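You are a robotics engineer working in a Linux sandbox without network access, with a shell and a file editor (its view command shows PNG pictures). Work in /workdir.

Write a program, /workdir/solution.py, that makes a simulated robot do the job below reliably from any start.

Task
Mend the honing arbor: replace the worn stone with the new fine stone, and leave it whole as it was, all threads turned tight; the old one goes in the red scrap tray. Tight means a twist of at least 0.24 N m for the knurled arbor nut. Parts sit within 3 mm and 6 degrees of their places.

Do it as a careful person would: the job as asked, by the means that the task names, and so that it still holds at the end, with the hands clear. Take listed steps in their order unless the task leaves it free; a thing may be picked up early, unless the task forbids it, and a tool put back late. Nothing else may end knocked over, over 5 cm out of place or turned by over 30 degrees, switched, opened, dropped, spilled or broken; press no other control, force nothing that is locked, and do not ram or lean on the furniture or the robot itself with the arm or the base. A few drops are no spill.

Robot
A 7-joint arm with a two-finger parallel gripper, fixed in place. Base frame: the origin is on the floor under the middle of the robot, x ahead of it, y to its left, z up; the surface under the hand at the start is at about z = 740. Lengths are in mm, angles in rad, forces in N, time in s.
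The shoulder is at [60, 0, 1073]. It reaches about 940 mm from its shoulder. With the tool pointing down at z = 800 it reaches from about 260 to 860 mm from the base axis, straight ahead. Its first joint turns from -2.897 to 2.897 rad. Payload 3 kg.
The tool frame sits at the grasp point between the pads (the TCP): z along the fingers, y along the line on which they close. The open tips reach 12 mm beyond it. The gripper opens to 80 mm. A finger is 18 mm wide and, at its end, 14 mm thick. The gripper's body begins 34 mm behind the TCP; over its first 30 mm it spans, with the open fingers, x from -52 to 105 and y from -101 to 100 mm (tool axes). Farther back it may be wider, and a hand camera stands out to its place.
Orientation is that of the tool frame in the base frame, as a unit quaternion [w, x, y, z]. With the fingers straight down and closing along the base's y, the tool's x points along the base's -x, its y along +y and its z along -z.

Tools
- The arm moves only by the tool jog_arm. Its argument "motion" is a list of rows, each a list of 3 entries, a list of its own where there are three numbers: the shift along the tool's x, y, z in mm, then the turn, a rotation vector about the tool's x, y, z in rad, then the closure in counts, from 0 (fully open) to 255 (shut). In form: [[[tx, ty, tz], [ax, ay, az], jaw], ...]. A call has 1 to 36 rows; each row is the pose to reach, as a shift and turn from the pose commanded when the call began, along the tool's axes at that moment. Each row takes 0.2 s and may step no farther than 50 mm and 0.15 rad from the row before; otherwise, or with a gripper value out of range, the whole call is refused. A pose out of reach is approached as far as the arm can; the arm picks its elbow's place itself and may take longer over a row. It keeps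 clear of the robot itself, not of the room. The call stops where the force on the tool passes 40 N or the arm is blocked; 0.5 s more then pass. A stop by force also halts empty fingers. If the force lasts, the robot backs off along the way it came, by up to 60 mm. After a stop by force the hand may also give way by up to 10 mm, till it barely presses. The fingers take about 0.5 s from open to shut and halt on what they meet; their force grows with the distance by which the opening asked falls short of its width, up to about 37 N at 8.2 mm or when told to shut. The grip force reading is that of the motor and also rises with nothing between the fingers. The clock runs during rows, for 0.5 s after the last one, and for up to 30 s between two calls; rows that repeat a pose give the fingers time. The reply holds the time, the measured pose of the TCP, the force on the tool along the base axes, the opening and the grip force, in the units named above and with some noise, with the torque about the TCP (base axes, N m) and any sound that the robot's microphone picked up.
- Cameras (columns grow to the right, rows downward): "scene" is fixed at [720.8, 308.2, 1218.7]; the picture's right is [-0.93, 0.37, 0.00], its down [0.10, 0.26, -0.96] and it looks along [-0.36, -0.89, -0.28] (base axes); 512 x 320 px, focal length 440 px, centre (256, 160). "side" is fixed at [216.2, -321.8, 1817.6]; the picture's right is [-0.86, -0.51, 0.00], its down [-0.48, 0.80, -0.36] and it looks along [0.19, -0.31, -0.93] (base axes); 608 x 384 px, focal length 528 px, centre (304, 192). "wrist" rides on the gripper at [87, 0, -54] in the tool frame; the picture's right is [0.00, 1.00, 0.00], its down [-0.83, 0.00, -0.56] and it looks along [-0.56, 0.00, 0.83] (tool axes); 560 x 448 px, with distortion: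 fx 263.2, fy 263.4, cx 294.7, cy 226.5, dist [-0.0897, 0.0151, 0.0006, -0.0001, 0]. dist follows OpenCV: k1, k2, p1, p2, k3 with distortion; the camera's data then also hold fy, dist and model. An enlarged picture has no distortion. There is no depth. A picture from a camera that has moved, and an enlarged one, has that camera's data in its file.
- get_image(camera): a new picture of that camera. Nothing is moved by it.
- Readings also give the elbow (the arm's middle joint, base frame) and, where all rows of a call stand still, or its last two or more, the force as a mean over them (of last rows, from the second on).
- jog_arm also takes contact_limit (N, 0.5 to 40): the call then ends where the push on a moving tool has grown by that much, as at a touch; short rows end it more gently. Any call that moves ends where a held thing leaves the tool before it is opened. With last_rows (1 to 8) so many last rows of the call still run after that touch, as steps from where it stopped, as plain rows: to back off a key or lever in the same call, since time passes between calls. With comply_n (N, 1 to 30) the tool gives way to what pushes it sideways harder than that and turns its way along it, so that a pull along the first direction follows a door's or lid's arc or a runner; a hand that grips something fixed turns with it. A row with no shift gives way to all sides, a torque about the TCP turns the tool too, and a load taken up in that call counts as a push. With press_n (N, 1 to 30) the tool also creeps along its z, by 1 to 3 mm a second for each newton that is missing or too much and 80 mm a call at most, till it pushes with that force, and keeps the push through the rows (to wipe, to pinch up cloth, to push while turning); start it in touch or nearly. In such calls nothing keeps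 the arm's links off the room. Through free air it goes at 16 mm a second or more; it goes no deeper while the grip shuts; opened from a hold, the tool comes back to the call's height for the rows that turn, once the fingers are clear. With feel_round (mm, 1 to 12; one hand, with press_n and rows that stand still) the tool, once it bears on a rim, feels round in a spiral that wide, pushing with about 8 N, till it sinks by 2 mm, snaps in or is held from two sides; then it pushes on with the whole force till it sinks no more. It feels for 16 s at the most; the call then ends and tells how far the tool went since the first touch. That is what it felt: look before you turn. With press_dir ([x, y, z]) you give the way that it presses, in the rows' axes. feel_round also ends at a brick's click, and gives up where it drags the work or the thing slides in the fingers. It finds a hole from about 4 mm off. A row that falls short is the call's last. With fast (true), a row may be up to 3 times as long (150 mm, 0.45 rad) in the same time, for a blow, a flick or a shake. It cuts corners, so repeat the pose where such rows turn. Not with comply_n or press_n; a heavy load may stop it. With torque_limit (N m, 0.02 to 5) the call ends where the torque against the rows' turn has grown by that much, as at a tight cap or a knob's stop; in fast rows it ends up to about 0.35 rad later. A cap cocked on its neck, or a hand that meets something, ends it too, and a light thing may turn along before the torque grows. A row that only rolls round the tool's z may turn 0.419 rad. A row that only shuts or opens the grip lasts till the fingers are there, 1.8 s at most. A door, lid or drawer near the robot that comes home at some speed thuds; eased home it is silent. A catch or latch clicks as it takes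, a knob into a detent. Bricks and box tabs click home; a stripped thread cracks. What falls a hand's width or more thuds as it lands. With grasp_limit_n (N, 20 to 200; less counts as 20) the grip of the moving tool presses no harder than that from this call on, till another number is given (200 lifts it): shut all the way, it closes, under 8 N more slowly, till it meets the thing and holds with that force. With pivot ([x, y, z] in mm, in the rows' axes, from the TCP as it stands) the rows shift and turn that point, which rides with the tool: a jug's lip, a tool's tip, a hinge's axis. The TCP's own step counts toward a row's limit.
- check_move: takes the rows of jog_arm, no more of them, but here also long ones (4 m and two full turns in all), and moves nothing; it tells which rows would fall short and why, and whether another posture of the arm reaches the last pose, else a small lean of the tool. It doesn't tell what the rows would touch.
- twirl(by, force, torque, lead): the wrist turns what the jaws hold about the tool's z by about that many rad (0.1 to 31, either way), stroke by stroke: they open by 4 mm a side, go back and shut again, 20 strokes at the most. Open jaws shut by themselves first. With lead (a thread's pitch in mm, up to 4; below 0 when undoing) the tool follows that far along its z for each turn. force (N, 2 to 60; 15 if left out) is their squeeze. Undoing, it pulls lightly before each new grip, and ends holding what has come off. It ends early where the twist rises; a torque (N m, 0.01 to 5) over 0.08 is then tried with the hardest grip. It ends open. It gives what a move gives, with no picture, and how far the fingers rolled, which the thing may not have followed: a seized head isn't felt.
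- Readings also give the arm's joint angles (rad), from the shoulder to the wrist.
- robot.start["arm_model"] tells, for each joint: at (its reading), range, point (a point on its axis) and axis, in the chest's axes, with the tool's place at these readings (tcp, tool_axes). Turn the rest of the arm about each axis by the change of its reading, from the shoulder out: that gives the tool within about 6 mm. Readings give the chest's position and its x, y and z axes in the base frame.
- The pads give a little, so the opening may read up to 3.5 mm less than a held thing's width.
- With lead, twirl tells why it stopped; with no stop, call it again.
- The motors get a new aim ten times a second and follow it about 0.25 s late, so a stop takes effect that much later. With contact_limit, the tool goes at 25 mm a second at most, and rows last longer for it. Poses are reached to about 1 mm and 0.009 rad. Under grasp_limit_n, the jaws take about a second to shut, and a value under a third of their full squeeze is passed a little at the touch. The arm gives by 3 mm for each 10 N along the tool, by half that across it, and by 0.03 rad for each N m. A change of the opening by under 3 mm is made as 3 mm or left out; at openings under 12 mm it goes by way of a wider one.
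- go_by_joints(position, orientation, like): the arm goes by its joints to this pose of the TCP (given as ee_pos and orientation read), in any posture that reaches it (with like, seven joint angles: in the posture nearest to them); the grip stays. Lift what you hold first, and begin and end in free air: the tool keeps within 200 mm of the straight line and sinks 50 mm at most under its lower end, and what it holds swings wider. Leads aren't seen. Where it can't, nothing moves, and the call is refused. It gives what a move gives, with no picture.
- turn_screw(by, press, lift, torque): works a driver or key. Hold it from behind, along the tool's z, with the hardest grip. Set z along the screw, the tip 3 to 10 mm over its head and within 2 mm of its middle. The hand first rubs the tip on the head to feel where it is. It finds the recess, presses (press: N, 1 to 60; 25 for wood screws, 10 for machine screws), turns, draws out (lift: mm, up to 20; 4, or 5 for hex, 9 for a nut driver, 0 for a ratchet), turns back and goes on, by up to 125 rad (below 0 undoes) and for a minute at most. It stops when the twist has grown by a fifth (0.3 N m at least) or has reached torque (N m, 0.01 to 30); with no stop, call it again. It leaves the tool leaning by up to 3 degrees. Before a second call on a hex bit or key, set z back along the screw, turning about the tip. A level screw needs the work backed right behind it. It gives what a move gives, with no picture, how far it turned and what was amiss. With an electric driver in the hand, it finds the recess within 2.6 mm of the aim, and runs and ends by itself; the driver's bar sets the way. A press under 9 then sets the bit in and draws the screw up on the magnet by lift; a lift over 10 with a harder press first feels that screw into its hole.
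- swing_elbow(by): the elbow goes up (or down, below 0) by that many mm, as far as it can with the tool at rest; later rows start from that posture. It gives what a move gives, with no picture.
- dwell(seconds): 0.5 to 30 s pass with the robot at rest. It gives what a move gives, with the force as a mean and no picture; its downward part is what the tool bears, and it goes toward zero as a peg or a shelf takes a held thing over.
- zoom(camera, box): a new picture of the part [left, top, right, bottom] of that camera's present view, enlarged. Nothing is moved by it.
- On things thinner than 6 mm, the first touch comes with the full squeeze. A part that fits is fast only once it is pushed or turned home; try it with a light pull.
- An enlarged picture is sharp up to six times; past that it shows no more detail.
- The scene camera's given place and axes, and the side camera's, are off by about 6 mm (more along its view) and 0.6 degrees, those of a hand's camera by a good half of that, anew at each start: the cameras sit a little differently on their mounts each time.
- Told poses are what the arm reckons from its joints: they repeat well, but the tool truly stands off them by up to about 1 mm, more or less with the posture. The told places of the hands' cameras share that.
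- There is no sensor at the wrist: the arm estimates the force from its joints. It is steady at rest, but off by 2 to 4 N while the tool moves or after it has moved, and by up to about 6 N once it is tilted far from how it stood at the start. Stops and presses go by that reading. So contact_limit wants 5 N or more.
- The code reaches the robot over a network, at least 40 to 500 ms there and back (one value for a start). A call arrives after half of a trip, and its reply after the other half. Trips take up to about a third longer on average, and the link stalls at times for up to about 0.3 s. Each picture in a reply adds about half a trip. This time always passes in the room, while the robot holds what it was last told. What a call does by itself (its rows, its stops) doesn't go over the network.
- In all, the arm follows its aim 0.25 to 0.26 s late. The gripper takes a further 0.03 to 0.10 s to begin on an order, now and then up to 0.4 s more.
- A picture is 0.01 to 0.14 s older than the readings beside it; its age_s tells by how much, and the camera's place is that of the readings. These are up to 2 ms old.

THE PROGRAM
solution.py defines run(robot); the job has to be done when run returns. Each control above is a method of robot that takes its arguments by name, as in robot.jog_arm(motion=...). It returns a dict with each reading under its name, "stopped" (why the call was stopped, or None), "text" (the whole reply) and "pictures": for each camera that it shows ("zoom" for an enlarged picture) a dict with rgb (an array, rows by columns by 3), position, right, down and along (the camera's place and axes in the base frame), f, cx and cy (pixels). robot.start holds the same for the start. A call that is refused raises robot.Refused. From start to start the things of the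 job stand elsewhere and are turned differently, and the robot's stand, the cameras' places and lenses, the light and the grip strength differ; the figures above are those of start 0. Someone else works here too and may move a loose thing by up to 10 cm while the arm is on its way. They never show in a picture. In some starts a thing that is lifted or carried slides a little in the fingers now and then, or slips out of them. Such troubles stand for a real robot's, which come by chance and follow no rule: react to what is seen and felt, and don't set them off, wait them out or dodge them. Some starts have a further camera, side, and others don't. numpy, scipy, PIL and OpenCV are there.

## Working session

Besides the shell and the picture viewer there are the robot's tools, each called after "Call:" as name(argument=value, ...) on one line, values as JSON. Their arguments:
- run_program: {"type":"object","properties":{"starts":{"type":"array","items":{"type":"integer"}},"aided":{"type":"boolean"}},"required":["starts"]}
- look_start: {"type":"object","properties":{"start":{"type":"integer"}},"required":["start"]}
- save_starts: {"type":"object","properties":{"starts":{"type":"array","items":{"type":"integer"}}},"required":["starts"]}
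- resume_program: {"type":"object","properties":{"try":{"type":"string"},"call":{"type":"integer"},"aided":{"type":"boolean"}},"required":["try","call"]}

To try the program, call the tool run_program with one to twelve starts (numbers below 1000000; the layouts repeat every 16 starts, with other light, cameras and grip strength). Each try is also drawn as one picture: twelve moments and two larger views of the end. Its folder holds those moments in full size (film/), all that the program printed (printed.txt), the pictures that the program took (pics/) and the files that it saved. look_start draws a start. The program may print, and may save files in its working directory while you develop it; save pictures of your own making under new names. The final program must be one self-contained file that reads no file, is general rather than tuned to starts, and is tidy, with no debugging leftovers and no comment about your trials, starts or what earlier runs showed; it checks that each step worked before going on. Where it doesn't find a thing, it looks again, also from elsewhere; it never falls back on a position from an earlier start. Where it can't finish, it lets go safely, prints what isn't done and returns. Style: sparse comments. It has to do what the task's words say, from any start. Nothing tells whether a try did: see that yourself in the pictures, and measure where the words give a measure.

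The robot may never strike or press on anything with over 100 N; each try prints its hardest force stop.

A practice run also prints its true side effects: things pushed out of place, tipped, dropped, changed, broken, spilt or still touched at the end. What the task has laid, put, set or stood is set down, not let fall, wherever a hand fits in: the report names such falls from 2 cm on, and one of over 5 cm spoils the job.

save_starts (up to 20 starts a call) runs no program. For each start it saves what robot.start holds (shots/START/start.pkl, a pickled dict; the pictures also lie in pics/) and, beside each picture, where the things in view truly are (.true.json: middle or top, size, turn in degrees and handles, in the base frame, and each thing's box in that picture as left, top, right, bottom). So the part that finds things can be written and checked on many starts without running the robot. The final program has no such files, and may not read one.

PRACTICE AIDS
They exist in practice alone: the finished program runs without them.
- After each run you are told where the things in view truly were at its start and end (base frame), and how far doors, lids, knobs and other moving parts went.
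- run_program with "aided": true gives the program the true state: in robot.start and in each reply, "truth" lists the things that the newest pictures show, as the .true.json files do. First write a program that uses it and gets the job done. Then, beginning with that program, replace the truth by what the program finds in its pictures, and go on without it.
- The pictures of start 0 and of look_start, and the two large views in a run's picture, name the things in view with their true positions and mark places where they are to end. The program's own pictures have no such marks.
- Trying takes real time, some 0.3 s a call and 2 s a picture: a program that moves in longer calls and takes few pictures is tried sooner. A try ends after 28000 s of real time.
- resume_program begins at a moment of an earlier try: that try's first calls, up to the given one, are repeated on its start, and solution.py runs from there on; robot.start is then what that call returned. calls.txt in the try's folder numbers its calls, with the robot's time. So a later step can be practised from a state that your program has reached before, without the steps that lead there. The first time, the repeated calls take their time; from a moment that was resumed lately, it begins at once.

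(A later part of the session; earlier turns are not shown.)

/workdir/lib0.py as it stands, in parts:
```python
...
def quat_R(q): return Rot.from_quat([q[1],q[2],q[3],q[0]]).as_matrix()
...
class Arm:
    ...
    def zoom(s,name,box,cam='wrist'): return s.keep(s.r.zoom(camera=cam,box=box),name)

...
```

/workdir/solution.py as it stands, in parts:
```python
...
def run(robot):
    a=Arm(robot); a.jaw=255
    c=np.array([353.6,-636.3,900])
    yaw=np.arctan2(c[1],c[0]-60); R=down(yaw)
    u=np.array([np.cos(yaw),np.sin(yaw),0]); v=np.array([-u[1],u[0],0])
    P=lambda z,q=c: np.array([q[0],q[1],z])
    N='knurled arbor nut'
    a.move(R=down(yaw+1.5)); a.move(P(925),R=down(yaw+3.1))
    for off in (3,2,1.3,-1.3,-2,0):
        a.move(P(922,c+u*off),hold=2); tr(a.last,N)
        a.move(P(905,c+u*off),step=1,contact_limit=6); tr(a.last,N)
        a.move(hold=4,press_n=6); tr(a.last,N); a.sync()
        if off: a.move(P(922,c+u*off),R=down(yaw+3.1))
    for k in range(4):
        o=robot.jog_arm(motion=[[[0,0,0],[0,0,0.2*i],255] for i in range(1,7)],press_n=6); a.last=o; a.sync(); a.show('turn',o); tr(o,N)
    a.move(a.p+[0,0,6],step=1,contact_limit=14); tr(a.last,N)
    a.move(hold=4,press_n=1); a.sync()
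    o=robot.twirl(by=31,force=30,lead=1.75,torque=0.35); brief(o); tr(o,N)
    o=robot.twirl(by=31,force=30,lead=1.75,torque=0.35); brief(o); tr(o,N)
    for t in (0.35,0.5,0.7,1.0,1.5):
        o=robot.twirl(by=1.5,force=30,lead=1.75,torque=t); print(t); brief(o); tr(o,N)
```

```bash
cd /workdir; sed -e 's/ | orientation: [^|]*//' -e 's/knurled arbor nut//' runs/005_start0/printed.txt | cut -c1-480
```

```text
move t 243.4 [354.1, -636.1, 945.7] cmd [ 353.4 -636.3  945.1] F [-0.8, 1.0, -0.2] T [-0.08, -0.19, -0.03] w 35.2 36.6 
move t 246.5 [353.9, -636.5, 925.2] cmd [ 353.6 -636.3  925. ] F [1.3, 0.0, 0.3] T [0.34, 0.06, 0.08] w 35.2 36.1 
move t 247.7 [355.1, -639.0, 922.1] cmd [ 354.9 -639.   922. ] F [0.1, -0.1, 0.2] T [0.22, -0.17, 0.14] w 35.2 36.2 
   TRUE  [355.0, -639.0, 918.0] 38.0 1
move t 249.8 [355.3, -639.4, 919.5] cmd [ 354.9 -639.   905. ] F [-0.3, 0.9, 1.7] T [0.09, -0.24, 0.28] w 35.2 36.6 stopped in row 7: the force on the tool changed by as much as was aske
   TRUE  [355.0, -639.0, 916.0] 38.0 1
move t 251.5 [355.4, -639.4, 919.5] cmd [ 355.3 -639.4  919.5] F [-0.7, 1.6, 5.2] T [0.12, -0.24, 0.29] w 35.2 36.5 
   TRUE  [355.0, -640.0, 916.0] 38.0 1
move t 252.3 [354.5, -638.8, 919.6] cmd [ 354.9 -639.   922. ] F [0.0, 1.0, -0.5] T [0.05, -0.19, 0.11] w 35.2 37.0 
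move t 253.6 [354.5, -638.0, 919.6] cmd [ 354.4 -638.1  922. ] F [0.1, 0.7, 0.1] T [0.09, -0.27, 0.07] w 35.2 36.3 
   TRUE  [354.0, -638.0, 916.0] 39.0 1
move t 255.5 [354.0, -636.7, 914.7] cmd [ 354.4 -638.1  905. ] F [-0.4, -0.6, 0.6] T [0.25, -0.23, 0.19] w 35.0 36.1 stopped in row 6: the force on the tool changed by as much as was aske
   TRUE  [353.0, -636.0, 911.0] 37.0 0
move t 257.1 [354.0, -636.7, 914.6] cmd [ 354.  -636.7  914.7] F [-1.7, 4.3, 6.4] T [0.26, -0.28, 0.2] w 35.0 36.0 
   TRUE  [353.0, -636.0, 911.0] 37.0 0
move t 258.0 [354.0, -636.9, 914.8] cmd [ 354.4 -638.1  922. ] F [-2.0, 4.2, -4.5] T [0.12, -0.28, 0.22] w 35.0 35.6 
move t 259.2 [354.1, -636.9, 914.8] cmd [ 354.1 -637.5  922. ] F [-2.1, 4.2, -4.6] T [0.12, -0.32, 0.24] w 35.0 35.6 
   TRUE  [353.0, -636.0, 911.0] 36.0 0
move t 261.2 [354.0, -636.9, 914.8] cmd [ 354.1 -637.5  905. ] F [-1.4, 3.7, 2.0] T [0.13, -0.18, 0.18] w 35.0 35.8 stopped in row 7: the force on the tool changed by as much as was aske
   TRUE  [353.0, -636.0, 911.0] 36.0 0
move t 262.9 [354.1, -636.9, 914.8] cmd [ 354.  -636.9  914.8] F [-3.9, 6.4, 4.2] T [0.16, -0.18, 0.21] w 35.0 36.1 
   TRUE  [353.0, -636.0, 911.0] 36.0 0
move t 263.7 [354.0, -636.9, 914.8] cmd [ 354.1 -637.5  922. ] F [-1.6, 4.7, -6.5] T [0.18, -0.1, 0.25] w 35.0 35.9 
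move t 264.9 [354.0, -636.9, 914.9] cmd [ 353.1 -635.1  922. ] F [2.9, -4.3, -10.1] T [0.15, -0.1, 0.27] w 35.0 36.1 
   TRUE  [353.0, -636.0, 911.0] 36.0 0
move t 267.7 [354.0, -636.9, 914.9] cmd [ 353.1 -635.1  905. ] F [-0.2, 0.5, 2.1] T [0.11, -0.13, 0.26] w 35.0 36.1 stopped in row 11: the force on the tool changed by as much as was ask
   TRUE  [353.0, -636.0, 911.0] 36.0 0
move t 269.4 [354.0, -636.9, 914.8] cmd [ 354.  -636.9  914.9] F [1.4, -0.6, 5.1] T [0.14, -0.03, 0.25] w 35.0 36.5 
   TRUE  [353.0, -636.0, 911.0] 36.0 0
move t 270.2 [354.0, -636.8, 914.9] cmd [ 353.1 -635.1  922. ] F [5.4, -9.2, -8.0] T [-0.03, -0.23, 0.31] w 35.0 36.1 
move t 271.4 [353.9, -636.6, 915.0] cmd [ 352.8 -634.5  922. ] F [7.6, -14.2, -9.1] T [-0.01, -0.3, 0.3] w 35.0 36.2 
   TRUE  [353.0, -636.0, 911.0] 35.0 0
move t 273.5 [353.9, -636.6, 915.0] cmd [ 352.8 -634.5  905. ] F [2.2, -5.3, -0.9] T [-0.01, -0.31, 0.28] w 35.0 36.5 stopped in row 7: the force on the tool changed by as much as was aske
   TRUE  [353.0, -636.0, 911.0] 35.0 0
move t 275.2 [353.9, -636.6, 915.0] cmd [ 353.9 -636.6  915. ] F [5.2, -9.0, 4.3] T [0.05, -0.22, 0.27] w 35.0 35.7 
   TRUE  [353.0, -636.0, 911.0] 35.0 0
move t 276.0 [353.9, -636.0, 915.2] cmd [ 352.8 -634.5  922. ] F [9.6, -16.6, -7.8] T [-0.05, -0.14, 0.31] w 35.2 36.6 
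move t 277.2 [353.9, -636.0, 915.2] cmd [ 353.6 -636.3  922. ] F [7.6, -13.2, -5.8] T [-0.06, -0.15, 0.3] w 35.0 36.1 
   TRUE  [353.0, -636.0, 911.0] 35.0 0
move t 279.3 [353.9, -636.0, 915.2] cmd [ 353.6 -636.3  905. ] F [3.0, -5.5, 0.6] T [0.07, -0.12, 0.28] w 35.0 36.1 stopped in row 7: the force on the tool changed by as much as was aske
   TRUE  [353.0, -636.0, 911.0] 35.0 0
move t 280.9 [353.9, -636.0, 915.2] cmd [ 353.9 -636.   915.2] F [5.9, -6.9, 5.1] T [0.0, -0.15, 0.33] w 35.0 35.3 
   TRUE  [353.0, -636.0, 911.0] 34.0 0
turn t 282.8 [354.2, -636.0, 914.9] cmd [ 354.2 -636.   914.9] F [5.0, -4.8, 4.2] T [-0.13, -0.17, 0.04] w 35.0 36.5 
   TRUE  [353.0, -636.0, 910.0] -34.0 0
turn t 284.6 [354.2, -636.6, 914.8] cmd [ 354.2 -636.6  914.8] F [5.0, -6.4, 5.2] T [-0.3, -0.29, 0.06] w 35.0 36.4 
   TRUE  [353.0, -636.0, 910.0] -103.0 0
turn t 286.4 [353.9, -636.7, 914.4] cmd [ 353.9 -636.7  914.4] F [6.9, -7.0, 6.0] T [-0.21, 0.07, 0.3] w 35.0 35.9 
   TRUE  [353.0, -636.0, 910.0] -171.0 0
turn t 288.2 [353.6, -636.6, 914.1] cmd [ 353.6 -636.6  914.1] F [6.0, -8.4, 3.1] T [-0.3, -0.1, -0.02] w 35.0 35.6 
   TRUE  [353.0, -636.0, 909.0] 120.0 0
move t 290.1 [353.5, -636.6, 914.1] cmd [ 353.6 -636.6  920.1] F [7.3, -12.1, -6.2] T [-0.3, -0.13, 0.02] w 35.0 35.9 
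   TRUE  [353.0, -636.0, 910.0] 120.0 0
move t 291.7 [353.5, -636.6, 914.1] cmd [ 353.6 -636.6  920.1] F [6.2, -9.5, 1.0] T [-0.21, -0.08, 0.02] w 35.0 35.9 
time: 354.8 | ee_pos: [353.7, -636.6, 910.3]| contact_force: [-0.7, 0.2, 0.3] | mean force: [-0.77, 0.62, -0.01] | wrist_torque: [0.0, -0.05, -0.14] | grip_width: 53.9 | grip_force: 0.1 | joint angles: [-0.604, 0.768, -0.682, 1.541, 0.539, 1.03, 1.752] | fingers rolled: 16.057 | strokes: 6
   TRUE  [353.0, -636.0, 905.0] -80.0 0
time: 416.3 | ee_pos: [353.8, -636.4, 907.0]| contact_force: [0.2, 1.8, 0.9] | mean force: [0.27, 1.7, 0.71] | wrist_torque: [-0.08, -0.01, 0.02] | grip_width: 54.1 | grip_force: 0.0 | joint angles: [-0.604, 0.764, -0.675, 1.557, 0.541, 1.0, 1.758] | fingers rolled: 15.708 | strokes: 6
   TRUE  [353.0, -636.0, 901.0] 99.0 0
0.35
time: 438.2 | ee_pos: [354.1, -635.8, 906.4]| contact_force: [-0.1, 1.0, 0.5] | mean force: [-0.34, 1.19, 0.55] | wrist_torque: [-0.19, 0.13, 0.1] | grip_width: 54.1 | grip_force: 0.1 | joint angles: [-0.679, 0.728, -0.572, 1.562, 0.452, 0.976, 1.211] | fingers rolled: 1.501 | strokes: 2
   TRUE  [353.0, -636.0, 900.0] 20.0 0
0.5
time: 453.2 | ee_pos: [352.8, -636.5, 906.8]| contact_force: [-0.8, 0.5, 0.4] | mean force: [-0.86, 0.54, 0.45] | wrist_torque: [0.09, -0.01, -0.13] | grip_width: 53.5 | grip_force: 0.0 | joint angles: [-0.634, 0.757, -0.642, 1.546, 0.511, 1.011, 1.628] | fingers rolled: 1.501 | strokes: 2
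   TRUE  [353.0, -636.0, 900.0] 12.0 0
0.7
time: 474.0 | ee_pos: [353.9, -636.2, 907.3]| contact_force: [-0.8, 1.0, -0.3] | mean force: [-0.92, 1.19, 0.11] | wrist_torque: [-0.16, -0.09, -0.04] | grip_width: 54.1 | grip_force: 0.0 | joint angles: [-0.709, 0.723, -0.539, 1.55, 0.424, 0.99, 1.077] | fingers rolled: 1.501 | strokes: 2
   TRUE  [353.0, -636.0, 900.0] 11.0 0
1.0
time: 488.1 | ee_pos: [355.1, -636.1, 907.8]| contact_force: [-0.5, 0.7, 0.1] | mean force: [-0.59, 0.77, 0.04] | wrist_torque: [-0.21, -0.06, 0.1] | grip_width: 53.7 | grip_force: 0.1 | joint angles: [-0.656, 0.744, -0.609, 1.548, 0.489, 1.004, 1.484] | fingers rolled: 1.501 | strokes: 2
   TRUE  [353.0, -636.0, 900.0] 10.0 0
1.5
time: 509.4 | ee_pos: [353.9, -637.0, 909.3]| contact_force: [0.0, 1.2, 0.4] | mean force: [-0.23, 1.59, 0.69] | wrist_torque: [-0.03, -0.03, 0.05] | grip_width: 54.3 | grip_force: 0.0 | joint angles: [-0.737, 0.714, -0.506, 1.543, 0.4, 0.995, 0.922] | fingers rolled: 1.501 | strokes: 2
   TRUE  [353.0, -636.0, 900.0] 10.0 0
```

```bash
cd /workdir; tail -9 runs/005_start0/calls.txt; cat lib0.py > solution.py; cat >> solution.py <<'E'
def run(robot):
    a=Arm(robot); a.jaw=80
    N='knurled arbor nut'
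    def ty(o):
        return [(t['yaw'],t['centre'][2]) for t in o['truth'] if t['name']==N]
    def rep(tag,o):
        R=quat_R(o['orientation']); print(tag,o['time'],o['ee_pos'],'yaw %.2f'%np.degrees(np.arctan2(R[1,0],R[0,0])),o['joint angles'][6],'F',o['contact_force'],'T',o['wrist_torque'],o['grip_width'],o['grip_force'],ty(o),o['stopped'],o.get('sound'))
    def roll(by,n,jaw,hold=0,**kw):
        rows=[[[0,0,0],[0,0,by*i/n],jaw] for i in range(1,n+1)]; rows+=rows[-1:]*hold
        o=robot.jog_arm(motion=rows,**kw); rep('roll %.2f %d'%(by,jaw),o); return o
    roll(-3.5,14,80)
    roll(0,3,255,grasp_limit_n=200)
    for i in range(4): rep('dwell',robot.dwell(seconds=0.5))
    print(robot.dwell(seconds=2)['text'])
    roll(0.8,4,255)
    for i in range(18): roll(0.06,1,255)
    for i in range(4): rep('dwell',robot.dwell(seconds=0.5))
    roll(0,3,80)
    for i in range(4): rep('dwell',robot.dwell(seconds=0.5))
    for k in range(2):
        roll(0,3,255); roll(0.3,6,255); rep('dwell',robot.dwell(seconds=1)); roll(0,3,80); rep('dwell',robot.dwell(seconds=1))
    roll(0,3,255)
    for i in range(10): roll(-0.015,1,255)
    roll(-1.5,8,255)
    roll(2,20,255,torque_limit=0.3)
    rep('dwell',robot.dwell(seconds=1)); roll(0,3,80); rep('dwell',robot.dwell(seconds=1))
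E
```

```text
52 290.1 s jog_arm
53 291.7 s jog_arm
54 354.8 s twirl
55 416.3 s twirl
56 438.2 s twirl
57 453.2 s twirl
58 474.0 s twirl
59 488.1 s twirl
60 509.4 s twirl
```

Call:
resume_program(try="005_start0", call=55, aided=true)

```text
start 0: the program ran to its end; ended at 492 s after 61 calls; force stops 0; side effects: none; picture: runs/006_start0/film.png
truly, at the start (base frame, mm): wheel flange middle [353.0, -636.0, 805.0], turned -135.0 degrees; coarse stone middle [353.0, -636.0, 820.0], turned -135.0 degrees; brass spacer ring middle [353.0, -636.0, 837.0], turned -135.0 degrees; fine stone middle [459.0, -704.0, 750.0], turned 122.0 degrees; wheel flange middle [353.0, -636.0, 869.0], turned -135.0 degrees; clamping sleeve middle [353.0, -636.0, 883.0], turned -135.0 degrees; knurled arbor nut middle [353.0, -636.0, 900.0], turned -135.0 degrees; worn stone middle [353.0, -636.0, 854.0], turned -135.0 degrees; red scrap tray inside top [551.0, -545.0, 744.0], turned -135.0 degrees
truly, at the end (base frame, mm): wheel flange middle [353.0, -636.0, 805.0], turned -135.0 degrees; coarse stone middle [353.0, -636.0, 820.0], turned -136.0 degrees; brass spacer ring middle [353.0, -636.0, 837.0], turned -136.0 degrees; fine stone middle [459.0, -704.0, 750.0], turned 122.0 degrees; wheel flange middle [353.0, -637.0, 869.0], turned -137.0 degrees; clamping sleeve middle [353.0, -637.0, 883.0], turned -138.0 degrees; knurled arbor nut middle [353.0, -636.0, 900.0], turned 25.0 degrees; worn stone middle [353.0, -636.0, 854.0], turned -137.0 degrees; red scrap tray inside top [551.0, -545.0, 744.0], turned -135.0 degrees; scrap tray middle [551.0, -545.0, 755.0], turned -135.0 degrees; leaflet middle [588.0, -827.0, 873.0], turned -127.0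 degrees
35.9, 906.7] yaw 55.28 0.817 F [-0.4, 0.5, 0.3] T [-0.18, -0.06, 0.15] 54.6 0.1 [(12.0, 900.0)] None None
dwell 471.2 [354.2, -635.9, 906.7] yaw 55.28 0.817 F [-0.5, 0.6, 0.3] T [-0.18, -0.06, 0.15] 54.6 0.1 [(12.0, 900.0)] None None
roll 0.00 255 472.7 [354.2, -636.0, 906.7] yaw 55.18 0.819 F [-0.2, -1.1, 0.3] T [-0.2, -0.15, 0.31] 35.6 37.1 [(12.0, 900.0)] None None
roll -0.01 255 473.5 [354.2, -636.0, 906.7] yaw 55.44 0.817 F [-0.3, -1.3, 0.4] T [-0.19, -0.21, 0.13] 35.4 37.2 [(12.0, 900.0)] None None
roll -0.01 255 474.3 [354.2, -636.0, 906.7] yaw 56.21 0.805 F [0.0, -1.1, 0.1] T [-0.1, -0.08, -0.14] 35.6 37.0 [(12.0, 900.0)] None None
roll -0.01 255 475.2 [354.2, -636.1, 906.7] yaw 56.97 0.789 F [-0.6, 0.3, 0.7] T [-0.14, -0.21, -0.11] 35.6 37.2 [(13.0, 900.0)] None None
roll -0.01 255 476.0 [354.1, -636.1, 906.7] yaw 57.90 0.778 F [-0.3, -1.1, 0.7] T [-0.07, 0.0, -0.09] 35.6 37.0 [(13.0, 900.0)] None None
roll -0.01 255 476.8 [354.1, -636.1, 906.7] yaw 58.92 0.761 F [0.5, -0.5, 0.7] T [0.3, 0.34, -0.12] 35.6 37.0 [(13.0, 900.0)] None None
roll -0.01 255 477.7 [354.1, -636.2, 906.7] yaw 59.75 0.749 F [-0.5, 0.4, 0.4] T [-0.02, -0.19, -0.13] 35.6 37.1 [(14.0, 900.0)] None None
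roll -0.01 255 478.5 [354.0, -636.3, 906.6] yaw 60.83 0.73 F [0.2, 1.4, 1.2] T [0.2, 0.16, -0.22] 35.6 37.1 [(14.0, 900.0)] None None
roll -0.01 255 479.3 [354.0, -636.3, 906.6] yaw 61.59 0.716 F [0.4, -0.3, 0.1] T [0.21, 0.21, -0.16] 35.4 37.4 [(14.0, 900.0)] None None
roll -0.01 255 480.2 [354.0, -636.3, 906.6] yaw 62.26 0.705 F [-1.0, 1.3, 0.9] T [0.12, -0.06, -0.22] 35.4 37.1 [(14.0, 900.0)] None None
roll -0.01 255 481.0 [354.0, -636.3, 906.6] yaw 63.50 0.688 F [-0.7, -1.0, 0.1] T [0.05, -0.33, -0.12] 35.4 37.2 [(15.0, 900.0)] None None
roll -1.50 255 483.3 [353.8, -636.4, 906.7] yaw 149.84 -0.712 F [-1.2, 0.7, 1.5] T [0.22, -0.23, 0.11] 35.0 37.1 [(93.0, 901.0)] None None
roll 2.00 255 486.9 [353.9, -636.4, 906.4] yaw 81.40 0.398 F [0.8, 0.9, 0.3] T [-0.04, 0.28, -0.09] 35.0 37.1 [(24.0, 900.0)] stopped in row 13: the torque grew by the amount asked; the commanded pose is now the measured one None
dwell 488.6 [353.9, -636.4, 906.4] yaw 81.72 0.393 F [1.2, 0.7, 0.7] T [0.09, 0.37, 0.16] 35.0 37.0 [(25.0, 900.0)] None None
roll 0.00 80 490.0 [353.9, -636.4, 906.4] yaw 81.81 0.393 F [0.3, 0.6, 0.2] T [-0.01, 0.06, 0.04] 55.0 0.0 [(25.0, 900.0)] None None
dwell 491.6 [353.9, -636.4, 906.4] yaw 81.81 0.393 F [0.3, 0.6, 0.2] T [0.0, 0.06, 0.05] 55.0 0.0 [(25.0, 900.0)] None None
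```

```bash
cd /workdir; sed -e 's/ None None//' -e 's/ \[35[^]]*\]//' runs/006_start0/printed.txt | grep -v -E '^(chest|elbow|joint|orient|ee_pos|time)' | cut -c1-200
```

```text
roll -3.50 80 419.7 yaw -162.17 -1.477 F [-0.2, 1.5, 1.0] T [-0.07, -0.01, 0.05] 54.1 0.1 [(99.0, 901.0)]
roll 0.00 255 421.1 yaw -162.39 -1.473 F [0.5, 1.7, 0.9] T [-0.12, -0.1, 0.12] 35.2 36.8 [(98.0, 901.0)]
dwell 422.3 yaw -162.39 -1.473 F [0.6, 1.9, 0.8] T [0.31, 0.04, 0.12] 35.2 37.4 [(98.0, 901.0)]
dwell 423.4 yaw -162.39 -1.473 F [0.0, 3.9, 1.8] T [0.35, 0.04, 0.11] 35.2 37.3 [(98.0, 901.0)]
dwell 424.5 yaw -162.39 -1.473 F [-0.2, 4.3, 2.0] T [0.29, 0.04, 0.13] 35.2 37.4 [(98.0, 901.0)]
dwell 425.7 yaw -162.39 -1.473 F [0.2, 3.8, 1.5] T [0.38, 0.03, 0.13] 35.2 37.5 [(98.0, 901.0)]
contact_force: [-0.5, 5.5, 2.1]
mean force: [0.27, 3.01, 1.3]
wrist_torque: [-0.01, -0.04, 0.1]
grip_width: 35.2
grip_force: 37.1
roll 0.80 255 429.7 yaw 151.29 -0.73 F [0.5, -0.3, 1.5] T [-0.11, -0.03, 0.16] 35.2 37.2 [(52.0, 900.0)]
roll 0.06 255 430.7 yaw 147.95 -0.675 F [-0.2, -2.4, 1.6] T [0.03, -0.26, 0.14] 35.2 37.4 [(48.0, 900.0)]
roll 0.06 255 431.5 yaw 144.83 -0.625 F [-0.7, -0.8, 1.4] T [0.11, -0.22, 0.13] 35.2 37.1 [(45.0, 900.0)]
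roll 0.06 255 432.3 yaw 141.36 -0.567 F [-0.1, 0.0, 1.3] T [0.18, -0.1, 0.25] 35.2 37.2 [(42.0, 900.0)]
roll 0.06 255 433.2 yaw 138.16 -0.517 F [-0.5, -0.3, 0.7] T [-0.2, -0.1, 0.39] 35.2 37.1 [(38.0, 900.0)]
roll 0.06 255 434.0 yaw 134.72 -0.461 F [-0.8, 0.8, 1.2] T [0.17, -0.35, 0.49] 35.2 36.5 [(35.0, 900.0)]
roll 0.06 255 434.8 yaw 131.07 -0.405 F [-1.8, 1.2, -0.3] T [-0.23, -0.02, 0.59] 35.2 36.9 [(31.0, 900.0)]
roll 0.06 255 435.7 yaw 127.69 -0.349 F [-1.4, 1.3, 1.9] T [0.11, -0.1, 0.33] 35.2 36.3 [(28.0, 900.0)]
roll 0.06 255 436.5 yaw 124.31 -0.293 F [0.5, 0.0, 0.8] T [-0.01, 0.02, 0.4] 35.2 37.0 [(24.0, 900.0)]
roll 0.06 255 437.3 yaw 121.08 -0.243 F [0.4, 0.5, 0.8] T [0.08, -0.12, 0.43] 35.2 36.7 [(21.0, 900.0)]
roll 0.06 255 438.2 yaw 117.90 -0.19 F [-0.6, 0.6, 0.6] T [-0.06, -0.11, 0.65] 35.2 36.9 [(18.0, 900.0)]
roll 0.06 255 439.0 yaw 114.75 -0.14 F [0.8, 1.7, 1.2] T [-0.17, -0.06, 0.6] 35.2 36.8 [(15.0, 900.0)]
roll 0.06 255 439.8 yaw 111.03 -0.08 F [0.7, 1.8, 1.3] T [-0.15, -0.04, 0.48] 35.4 36.9 [(14.0, 900.0)]
roll 0.06 255 440.6 yaw 107.25 -0.019 F [-1.4, 1.0, 0.9] T [-0.16, -0.1, 0.54] 35.6 36.4 [(14.0, 900.0)]
roll 0.06 255 441.5 yaw 103.97 0.033 F [-2.4, 1.5, -0.3] T [0.02, -0.19, 0.47] 35.6 37.5 [(14.0, 900.0)]
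roll 0.06 255 442.3 yaw 100.23 0.094 F [0.3, -0.5, 0.3] T [0.2, 0.04, 0.56] 35.4 36.9 [(14.0, 900.0)]
roll 0.06 255 443.1 yaw 96.65 0.154 F [-1.1, 1.4, 0.2] T [-0.25, -0.01, 0.45] 35.4 36.8 [(13.0, 900.0)]
roll 0.06 255 444.0 yaw 93.24 0.208 F [0.0, 0.8, 2.0] T [-0.28, 0.09, 0.5] 35.2 37.7 [(13.0, 900.0)]
roll 0.06 255 444.8 yaw 90.57 0.251 F [-0.5, -0.1, 0.9] T [-0.13, -0.06, 0.59] 35.0 36.7 [(13.0, 900.0)]
dwell 445.9 yaw 90.08 0.258 F [0.2, 0.6, 1.5] T [-0.13, 0.39, 0.33] 35.0 37.0 [(13.0, 900.0)]
dwell 447.1 yaw 90.00 0.26 F [-0.9, 0.7, 1.0] T [-0.23, -0.11, 0.16] 35.0 37.2 [(13.0, 900.0)]
dwell 448.2 yaw 90.00 0.26 F [-0.7, -0.3, 0.8] T [-0.17, -0.3, 0.37] 35.0 37.1 [(13.0, 900.0)]
dwell 449.4 yaw 90.00 0.26 F [-0.7, -0.2, 0.7] T [-0.18, -0.29, 0.37] 35.0 37.1 [(13.0, 900.0)]
roll 0.00 80 450.8 yaw 89.51 0.269 F [-0.4, 0.0, 0.5] T [-0.07, -0.02, 0.24] 55.0 0.0 [(13.0, 900.0)]
dwell 451.9 yaw 89.51 0.269 F [-0.4, 0.0, 0.5] T [-0.07, -0.02, 0.23] 55.0 0.1 [(13.0, 900.0)]
dwell 453.0 yaw 89.51 0.269 F [-0.3, 0.0, 0.5] T [-0.06, -0.01, 0.24] 55.0 0.1 [(13.0, 900.0)]
dwell 454.2 yaw 89.51 0.269 F [-0.3, 0.0, 0.6] T [-0.07, -0.02, 0.22] 55.0 0.0 [(13.0, 900.0)]
dwell 455.3 yaw 89.51 0.269 F [-0.3, 0.0, 0.5] T [-0.07, -0.01, 0.23] 55.0 0.0 [(13.0, 900.0)]
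roll 0.00 255 456.8 yaw 89.51 0.267 F [-0.8, 0.4, 1.2] T [-0.1, 0.03, 0.06] 35.0 37.1 [(13.0, 900.0)]
roll 0.30 255 458.6 yaw 72.43 0.543 F [0.8, 0.3, 0.7] T [0.01, 0.11, 0.11] 35.0 37.5 [(12.0, 900.0)]
dwell 460.2 yaw 72.18 0.546 F [0.1, -0.1, 0.5] T [-0.02, -0.23, -0.04] 35.0 36.6 [(12.0, 900.0)]
roll 0.00 80 461.6 yaw 72.18 0.546 F [0.6, 0.0, 0.4] T [0.06, 0.11, 0.08] 55.0 0.0 [(12.0, 900.0)]
dwell 463.3 yaw 72.18 0.546 F [0.6, -0.1, 0.5] T [0.07, 0.11, 0.09] 55.0 0.0 [(12.0, 900.0)]
roll 0.00 255 464.7 yaw 72.18 0.548 F [1.4, 0.4, 1.0] T [0.13, 0.4, 0.0] 35.0 37.2 [(12.0, 900.0)]
roll 0.30 255 466.5 yaw 55.54 0.817 F [-1.1, 2.3, 1.3] T [-0.24, -0.08, 0.37] 35.6 36.9 [(12.0, 900.0)]
dwell 468.2 yaw 55.28 0.822 F [0.6, 2.1, 1.2] T [0.08, 0.25, 0.14] 35.4 36.8 [(12.0, 900.0)]
roll 0.00 80 469.6 yaw 55.28 0.817 F [-0.4, 0.5, 0.3] T [-0.18, -0.06, 0.15] 54.6 0.1 [(12.0, 900.0)]
dwell 471.2 yaw 55.28 0.817 F [-0.5, 0.6, 0.3] T [-0.18, -0.06, 0.15] 54.6 0.1 [(12.0, 900.0)]
roll 0.00 255 472.7 yaw 55.18 0.819 F [-0.2, -1.1, 0.3] T [-0.2, -0.15, 0.31] 35.6 37.1 [(12.0, 900.0)]
roll -0.01 255 473.5 yaw 55.44 0.817 F [-0.3, -1.3, 0.4] T [-0.19, -0.21, 0.13] 35.4 37.2 [(12.0, 900.0)]
roll -0.01 255 474.3 yaw 56.21 0.805 F [0.0, -1.1, 0.1] T [-0.1, -0.08, -0.14] 35.6 37.0 [(12.0, 900.0)]
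roll -0.01 255 475.2 yaw 56.97 0.789 F [-0.6, 0.3, 0.7] T [-0.14, -0.21, -0.11] 35.6 37.2 [(13.0, 900.0)]
roll -0.01 255 476.0 yaw 57.90 0.778 F [-0.3, -1.1, 0.7] T [-0.07, 0.0, -0.09] 35.6 37.0 [(13.0, 900.0)]
roll -0.01 255 476.8 yaw 58.92 0.761 F [0.5, -0.5, 0.7] T [0.3, 0.34, -0.12] 35.6 37.0 [(13.0, 900.0)]
roll -0.01 255 477.7 yaw 59.75 0.749 F [-0.5, 0.4, 0.4] T [-0.02, -0.19, -0.13] 35.6 37.1 [(14.0, 900.0)]
roll -0.01 255 478.5 yaw 60.83 0.73 F [0.2, 1.4, 1.2] T [0.2, 0.16, -0.22] 35.6 37.1 [(14.0, 900.0)]
roll -0.01 255 479.3 yaw 61.59 0.716 F [0.4, -0.3, 0.1] T [0.21, 0.21, -0.16] 35.4 37.4 [(14.0, 900.0)]
roll -0.01 255 480.2 yaw 62.26 0.705 F [-1.0, 1.3, 0.9] T [0.12, -0.06, -0.22] 35.4 37.1 [(14.0, 900.0)]
roll -0.01 255 481.0 yaw 63.50 0.688 F [-0.7, -1.0, 0.1] T [0.05, -0.33, -0.12] 35.4 37.2 [(15.0, 900.0)]
roll -1.50 255 483.3 yaw 149.84 -0.712 F [-1.2, 0.7, 1.5] T [0.22, -0.23, 0.11] 35.0 37.1 [(93.0, 901.0)]
roll 2.00 255 486.9 yaw 81.40 0.398 F [0.8, 0.9, 0.3] T [-0.04, 0.28, -0.09] 35.0 37.1 [(24.0, 900.0)] stopped in row 13: the torque grew by the amount asked; the commanded pose is now the measured on
dwell 488.6 yaw 81.72 0.393 F [1.2, 0.7, 0.7] T [0.09, 0.37, 0.16] 35.0 37.0 [(25.0, 900.0)]
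roll 0.00 80 490.0 yaw 81.81 0.393 F [0.3, 0.6, 0.2] T [-0.01, 0.06, 0.04] 55.0 0.0 [(25.0, 900.0)]
dwell 491.6 yaw 81.81 0.393 F [0.3, 0.6, 0.2] T [0.0, 0.06, 0.05] 55.0 0.0 [(25.0, 900.0)]
```

```bash
cd /workdir && python3 - <<'E'
import cv2,numpy as np
P='runs/003_start0/pics/'
import glob
fs=sorted(glob.glob(P+'*zoom.png'));print([f[-12:] for f in fs])
def crop(f,x,y):
    im=cv2.imread(f)[y-110:y+110,x-110:x+110]; im=(255*(im/255.)**0.65).astype(np.uint8)
    return cv2.resize(im,(484,484),interpolation=cv2.INTER_CUBIC)
a=[crop(fs[2],295,315),crop(fs[4],295,330),crop(fs[9],295,320),crop(fs[10],295,300),crop(fs[13],295,300),crop(fs[15],290,290)]
cv2.imwrite('v/a.png',np.vstack([np.hstack(a[:3]),np.hstack(a[3:])]))
E
ls runs/003_start0/*.pkl runs/004_start0/*.pkl | tr '\n' ' '
```

```text
['005_zoom.png', '008_zoom.png', '010_zoom.png', '013_zoom.png', '034_zoom.png', '041_zoom.png', '044_zoom.png', '045_zoom.png', '048_zoom.png', '050_zoom.png', '057_zoom.png', '060_zoom.png', '063_zoom.png', '066_zoom.png', '072_zoom.png', '075_zoom.png', '076_zoom.png', '081_zoom.png']
runs/003_start0/00_cal.pkl runs/003_start0/01_cal.pkl runs/003_start0/02_cal.pkl runs/003_start0/03_cal.pkl runs/003_start0/04_nut_held.pkl runs/003_start0/05_parked.pkl runs/003_start0/06_stack.pkl runs/003_start0/07_arb.pkl runs/003_start0/08_grip.pkl runs/003_start0/09_held.pkl runs/003_start0/10_parked.pkl runs/003_start0/11_stack.pkl runs/003_start0/12_grip.pkl runs/003_start0/13_held.pkl runs/003_start0/14_parked.pkl runs/003_start0/15_stack.pkl runs/003_start0/16_arb.pkl runs/003_start0/17_palm.pkl runs/003_start0/18_arb.pkl runs/004_start0/00_hand.pkl runs/004_start0/01_h.pkl runs/004_start0/02_hand.pkl runs/004_start0/03_h.pkl runs/004_start0/04_hand.pkl runs/004_start0/05_tilt.pkl runs/004_start0/06_tilt.pkl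 runs/004_start0/07_tilt.pkl runs/004_start0/08_grip.pkl runs/004_start0/09_held.pkl runs/004_start0/10_tilt.pkl runs/004_start0/11_down.pkl runs/004_start0/12_down.pkl 
```

View /workdir/v/a.png

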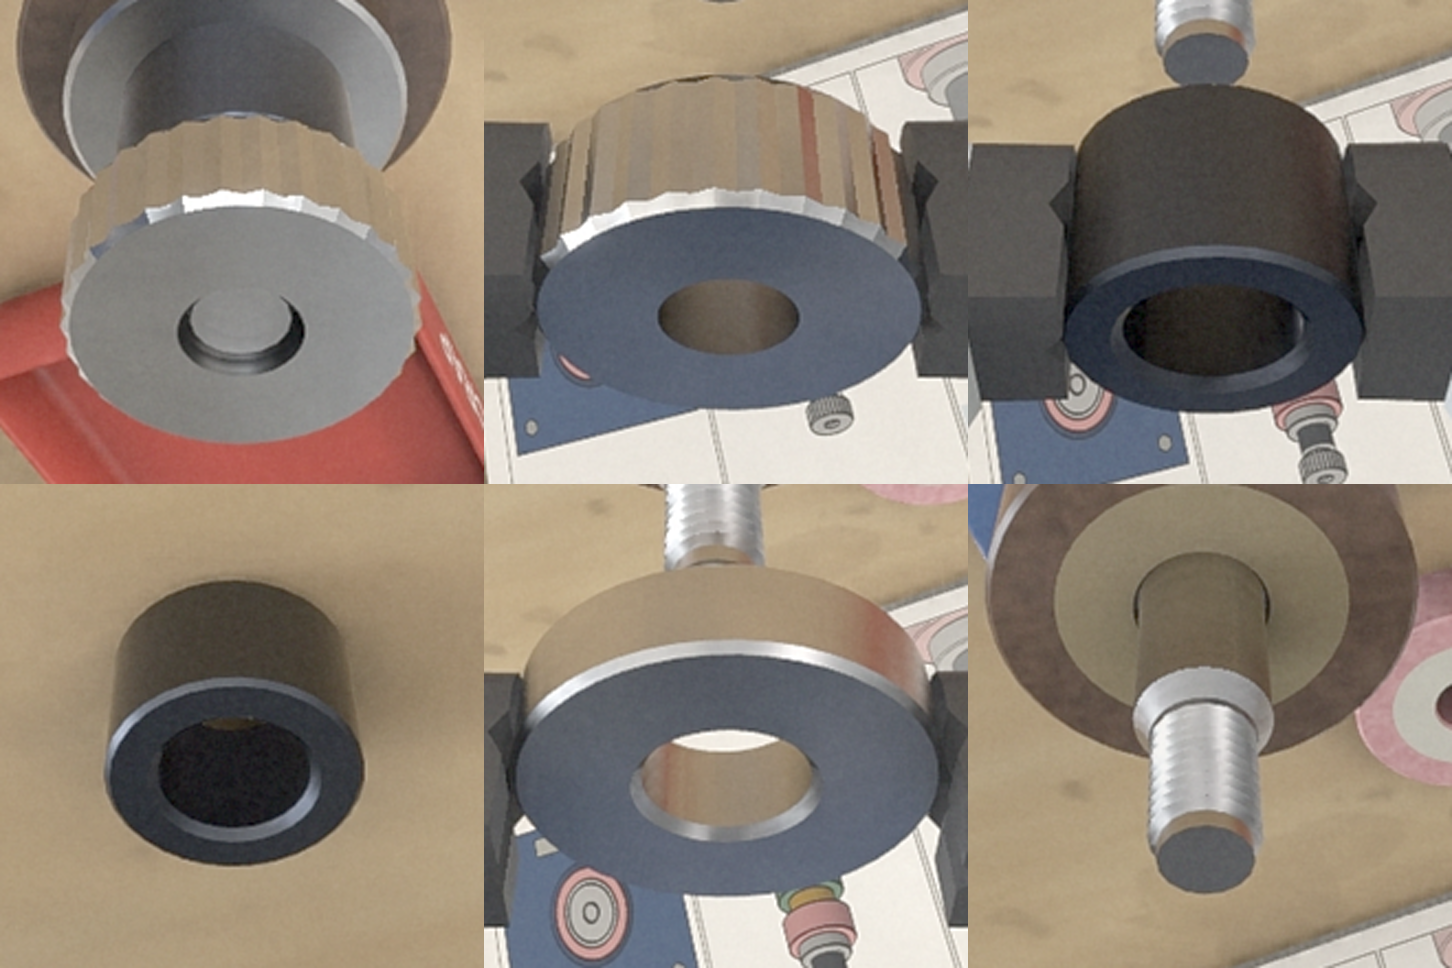

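Call:
save_starts(starts=[20,21,22,23,24,25,26,27,28,29,30,31,32,33,34,35,36,37,38,39])

```text
shots/20: start.pkl, pics/000_scene.true.json, pics/000_wrist.true.json, pics/000_side.true.json
shots/21: start.pkl, pics/000_scene.true.json, pics/000_wrist.true.json, pics/000_side.true.json
shots/22: start.pkl, pics/000_scene.true.json, pics/000_wrist.true.json, pics/000_side.true.json
shots/23: start.pkl, pics/000_scene.true.json, pics/000_wrist.true.json, pics/000_side.true.json
shots/24: start.pkl, pics/000_scene.true.json, pics/000_wrist.true.json, pics/000_side.true.json
shots/25: start.pkl, pics/000_scene.true.json, pics/000_wrist.true.json, pics/000_side.true.json
shots/26: start.pkl, pics/000_scene.true.json, pics/000_wrist.true.json, pics/000_side.true.json
shots/27: start.pkl, pics/000_scene.true.json, pics/000_wrist.true.json, pics/000_side.true.json
shots/28: start.pkl, pics/000_scene.true.json, pics/000_wrist.true.json, pics/000_side.true.json
shots/29: start.pkl, pics/000_scene.true.json, pics/000_wrist.true.json, pics/000_side.true.json
shots/30: start.pkl, pics/000_scene.true.json, pics/000_wrist.true.json, pics/000_side.true.json
shots/31: start.pkl, pics/000_scene.true.json, pics/000_wrist.true.json, pics/000_side.true.json
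shots/32: start.pkl, pics/000_scene.true.json, pics/000_wrist.true.json, pics/000_side.true.json
shots/33: start.pkl, pics/000_scene.true.json, pics/000_wrist.true.json, pics/000_side.true.json
shots/34: start.pkl, pics/000_scene.true.json, pics/000_wrist.true.json, pics/000_side.true.json
shots/35: start.pkl, pics/000_scene.true.json, pics/000_wrist.true.json, pics/000_side.true.json
shots/36: start.pkl, pics/000_scene.true.json, pics/000_wrist.true.json, pics/000_side.true.json
shots/37: start.pkl, pics/000_scene.true.json, pics/000_wrist.true.json, pics/000_side.true.json
shots/38: start.pkl, pics/000_scene.true.json, pics/000_wrist.true.json, pics/000_side.true.json
shots/39: start.pkl, pics/000_scene.true.json, pics/000_wrist.true.json, pics/000_side.true.json
```

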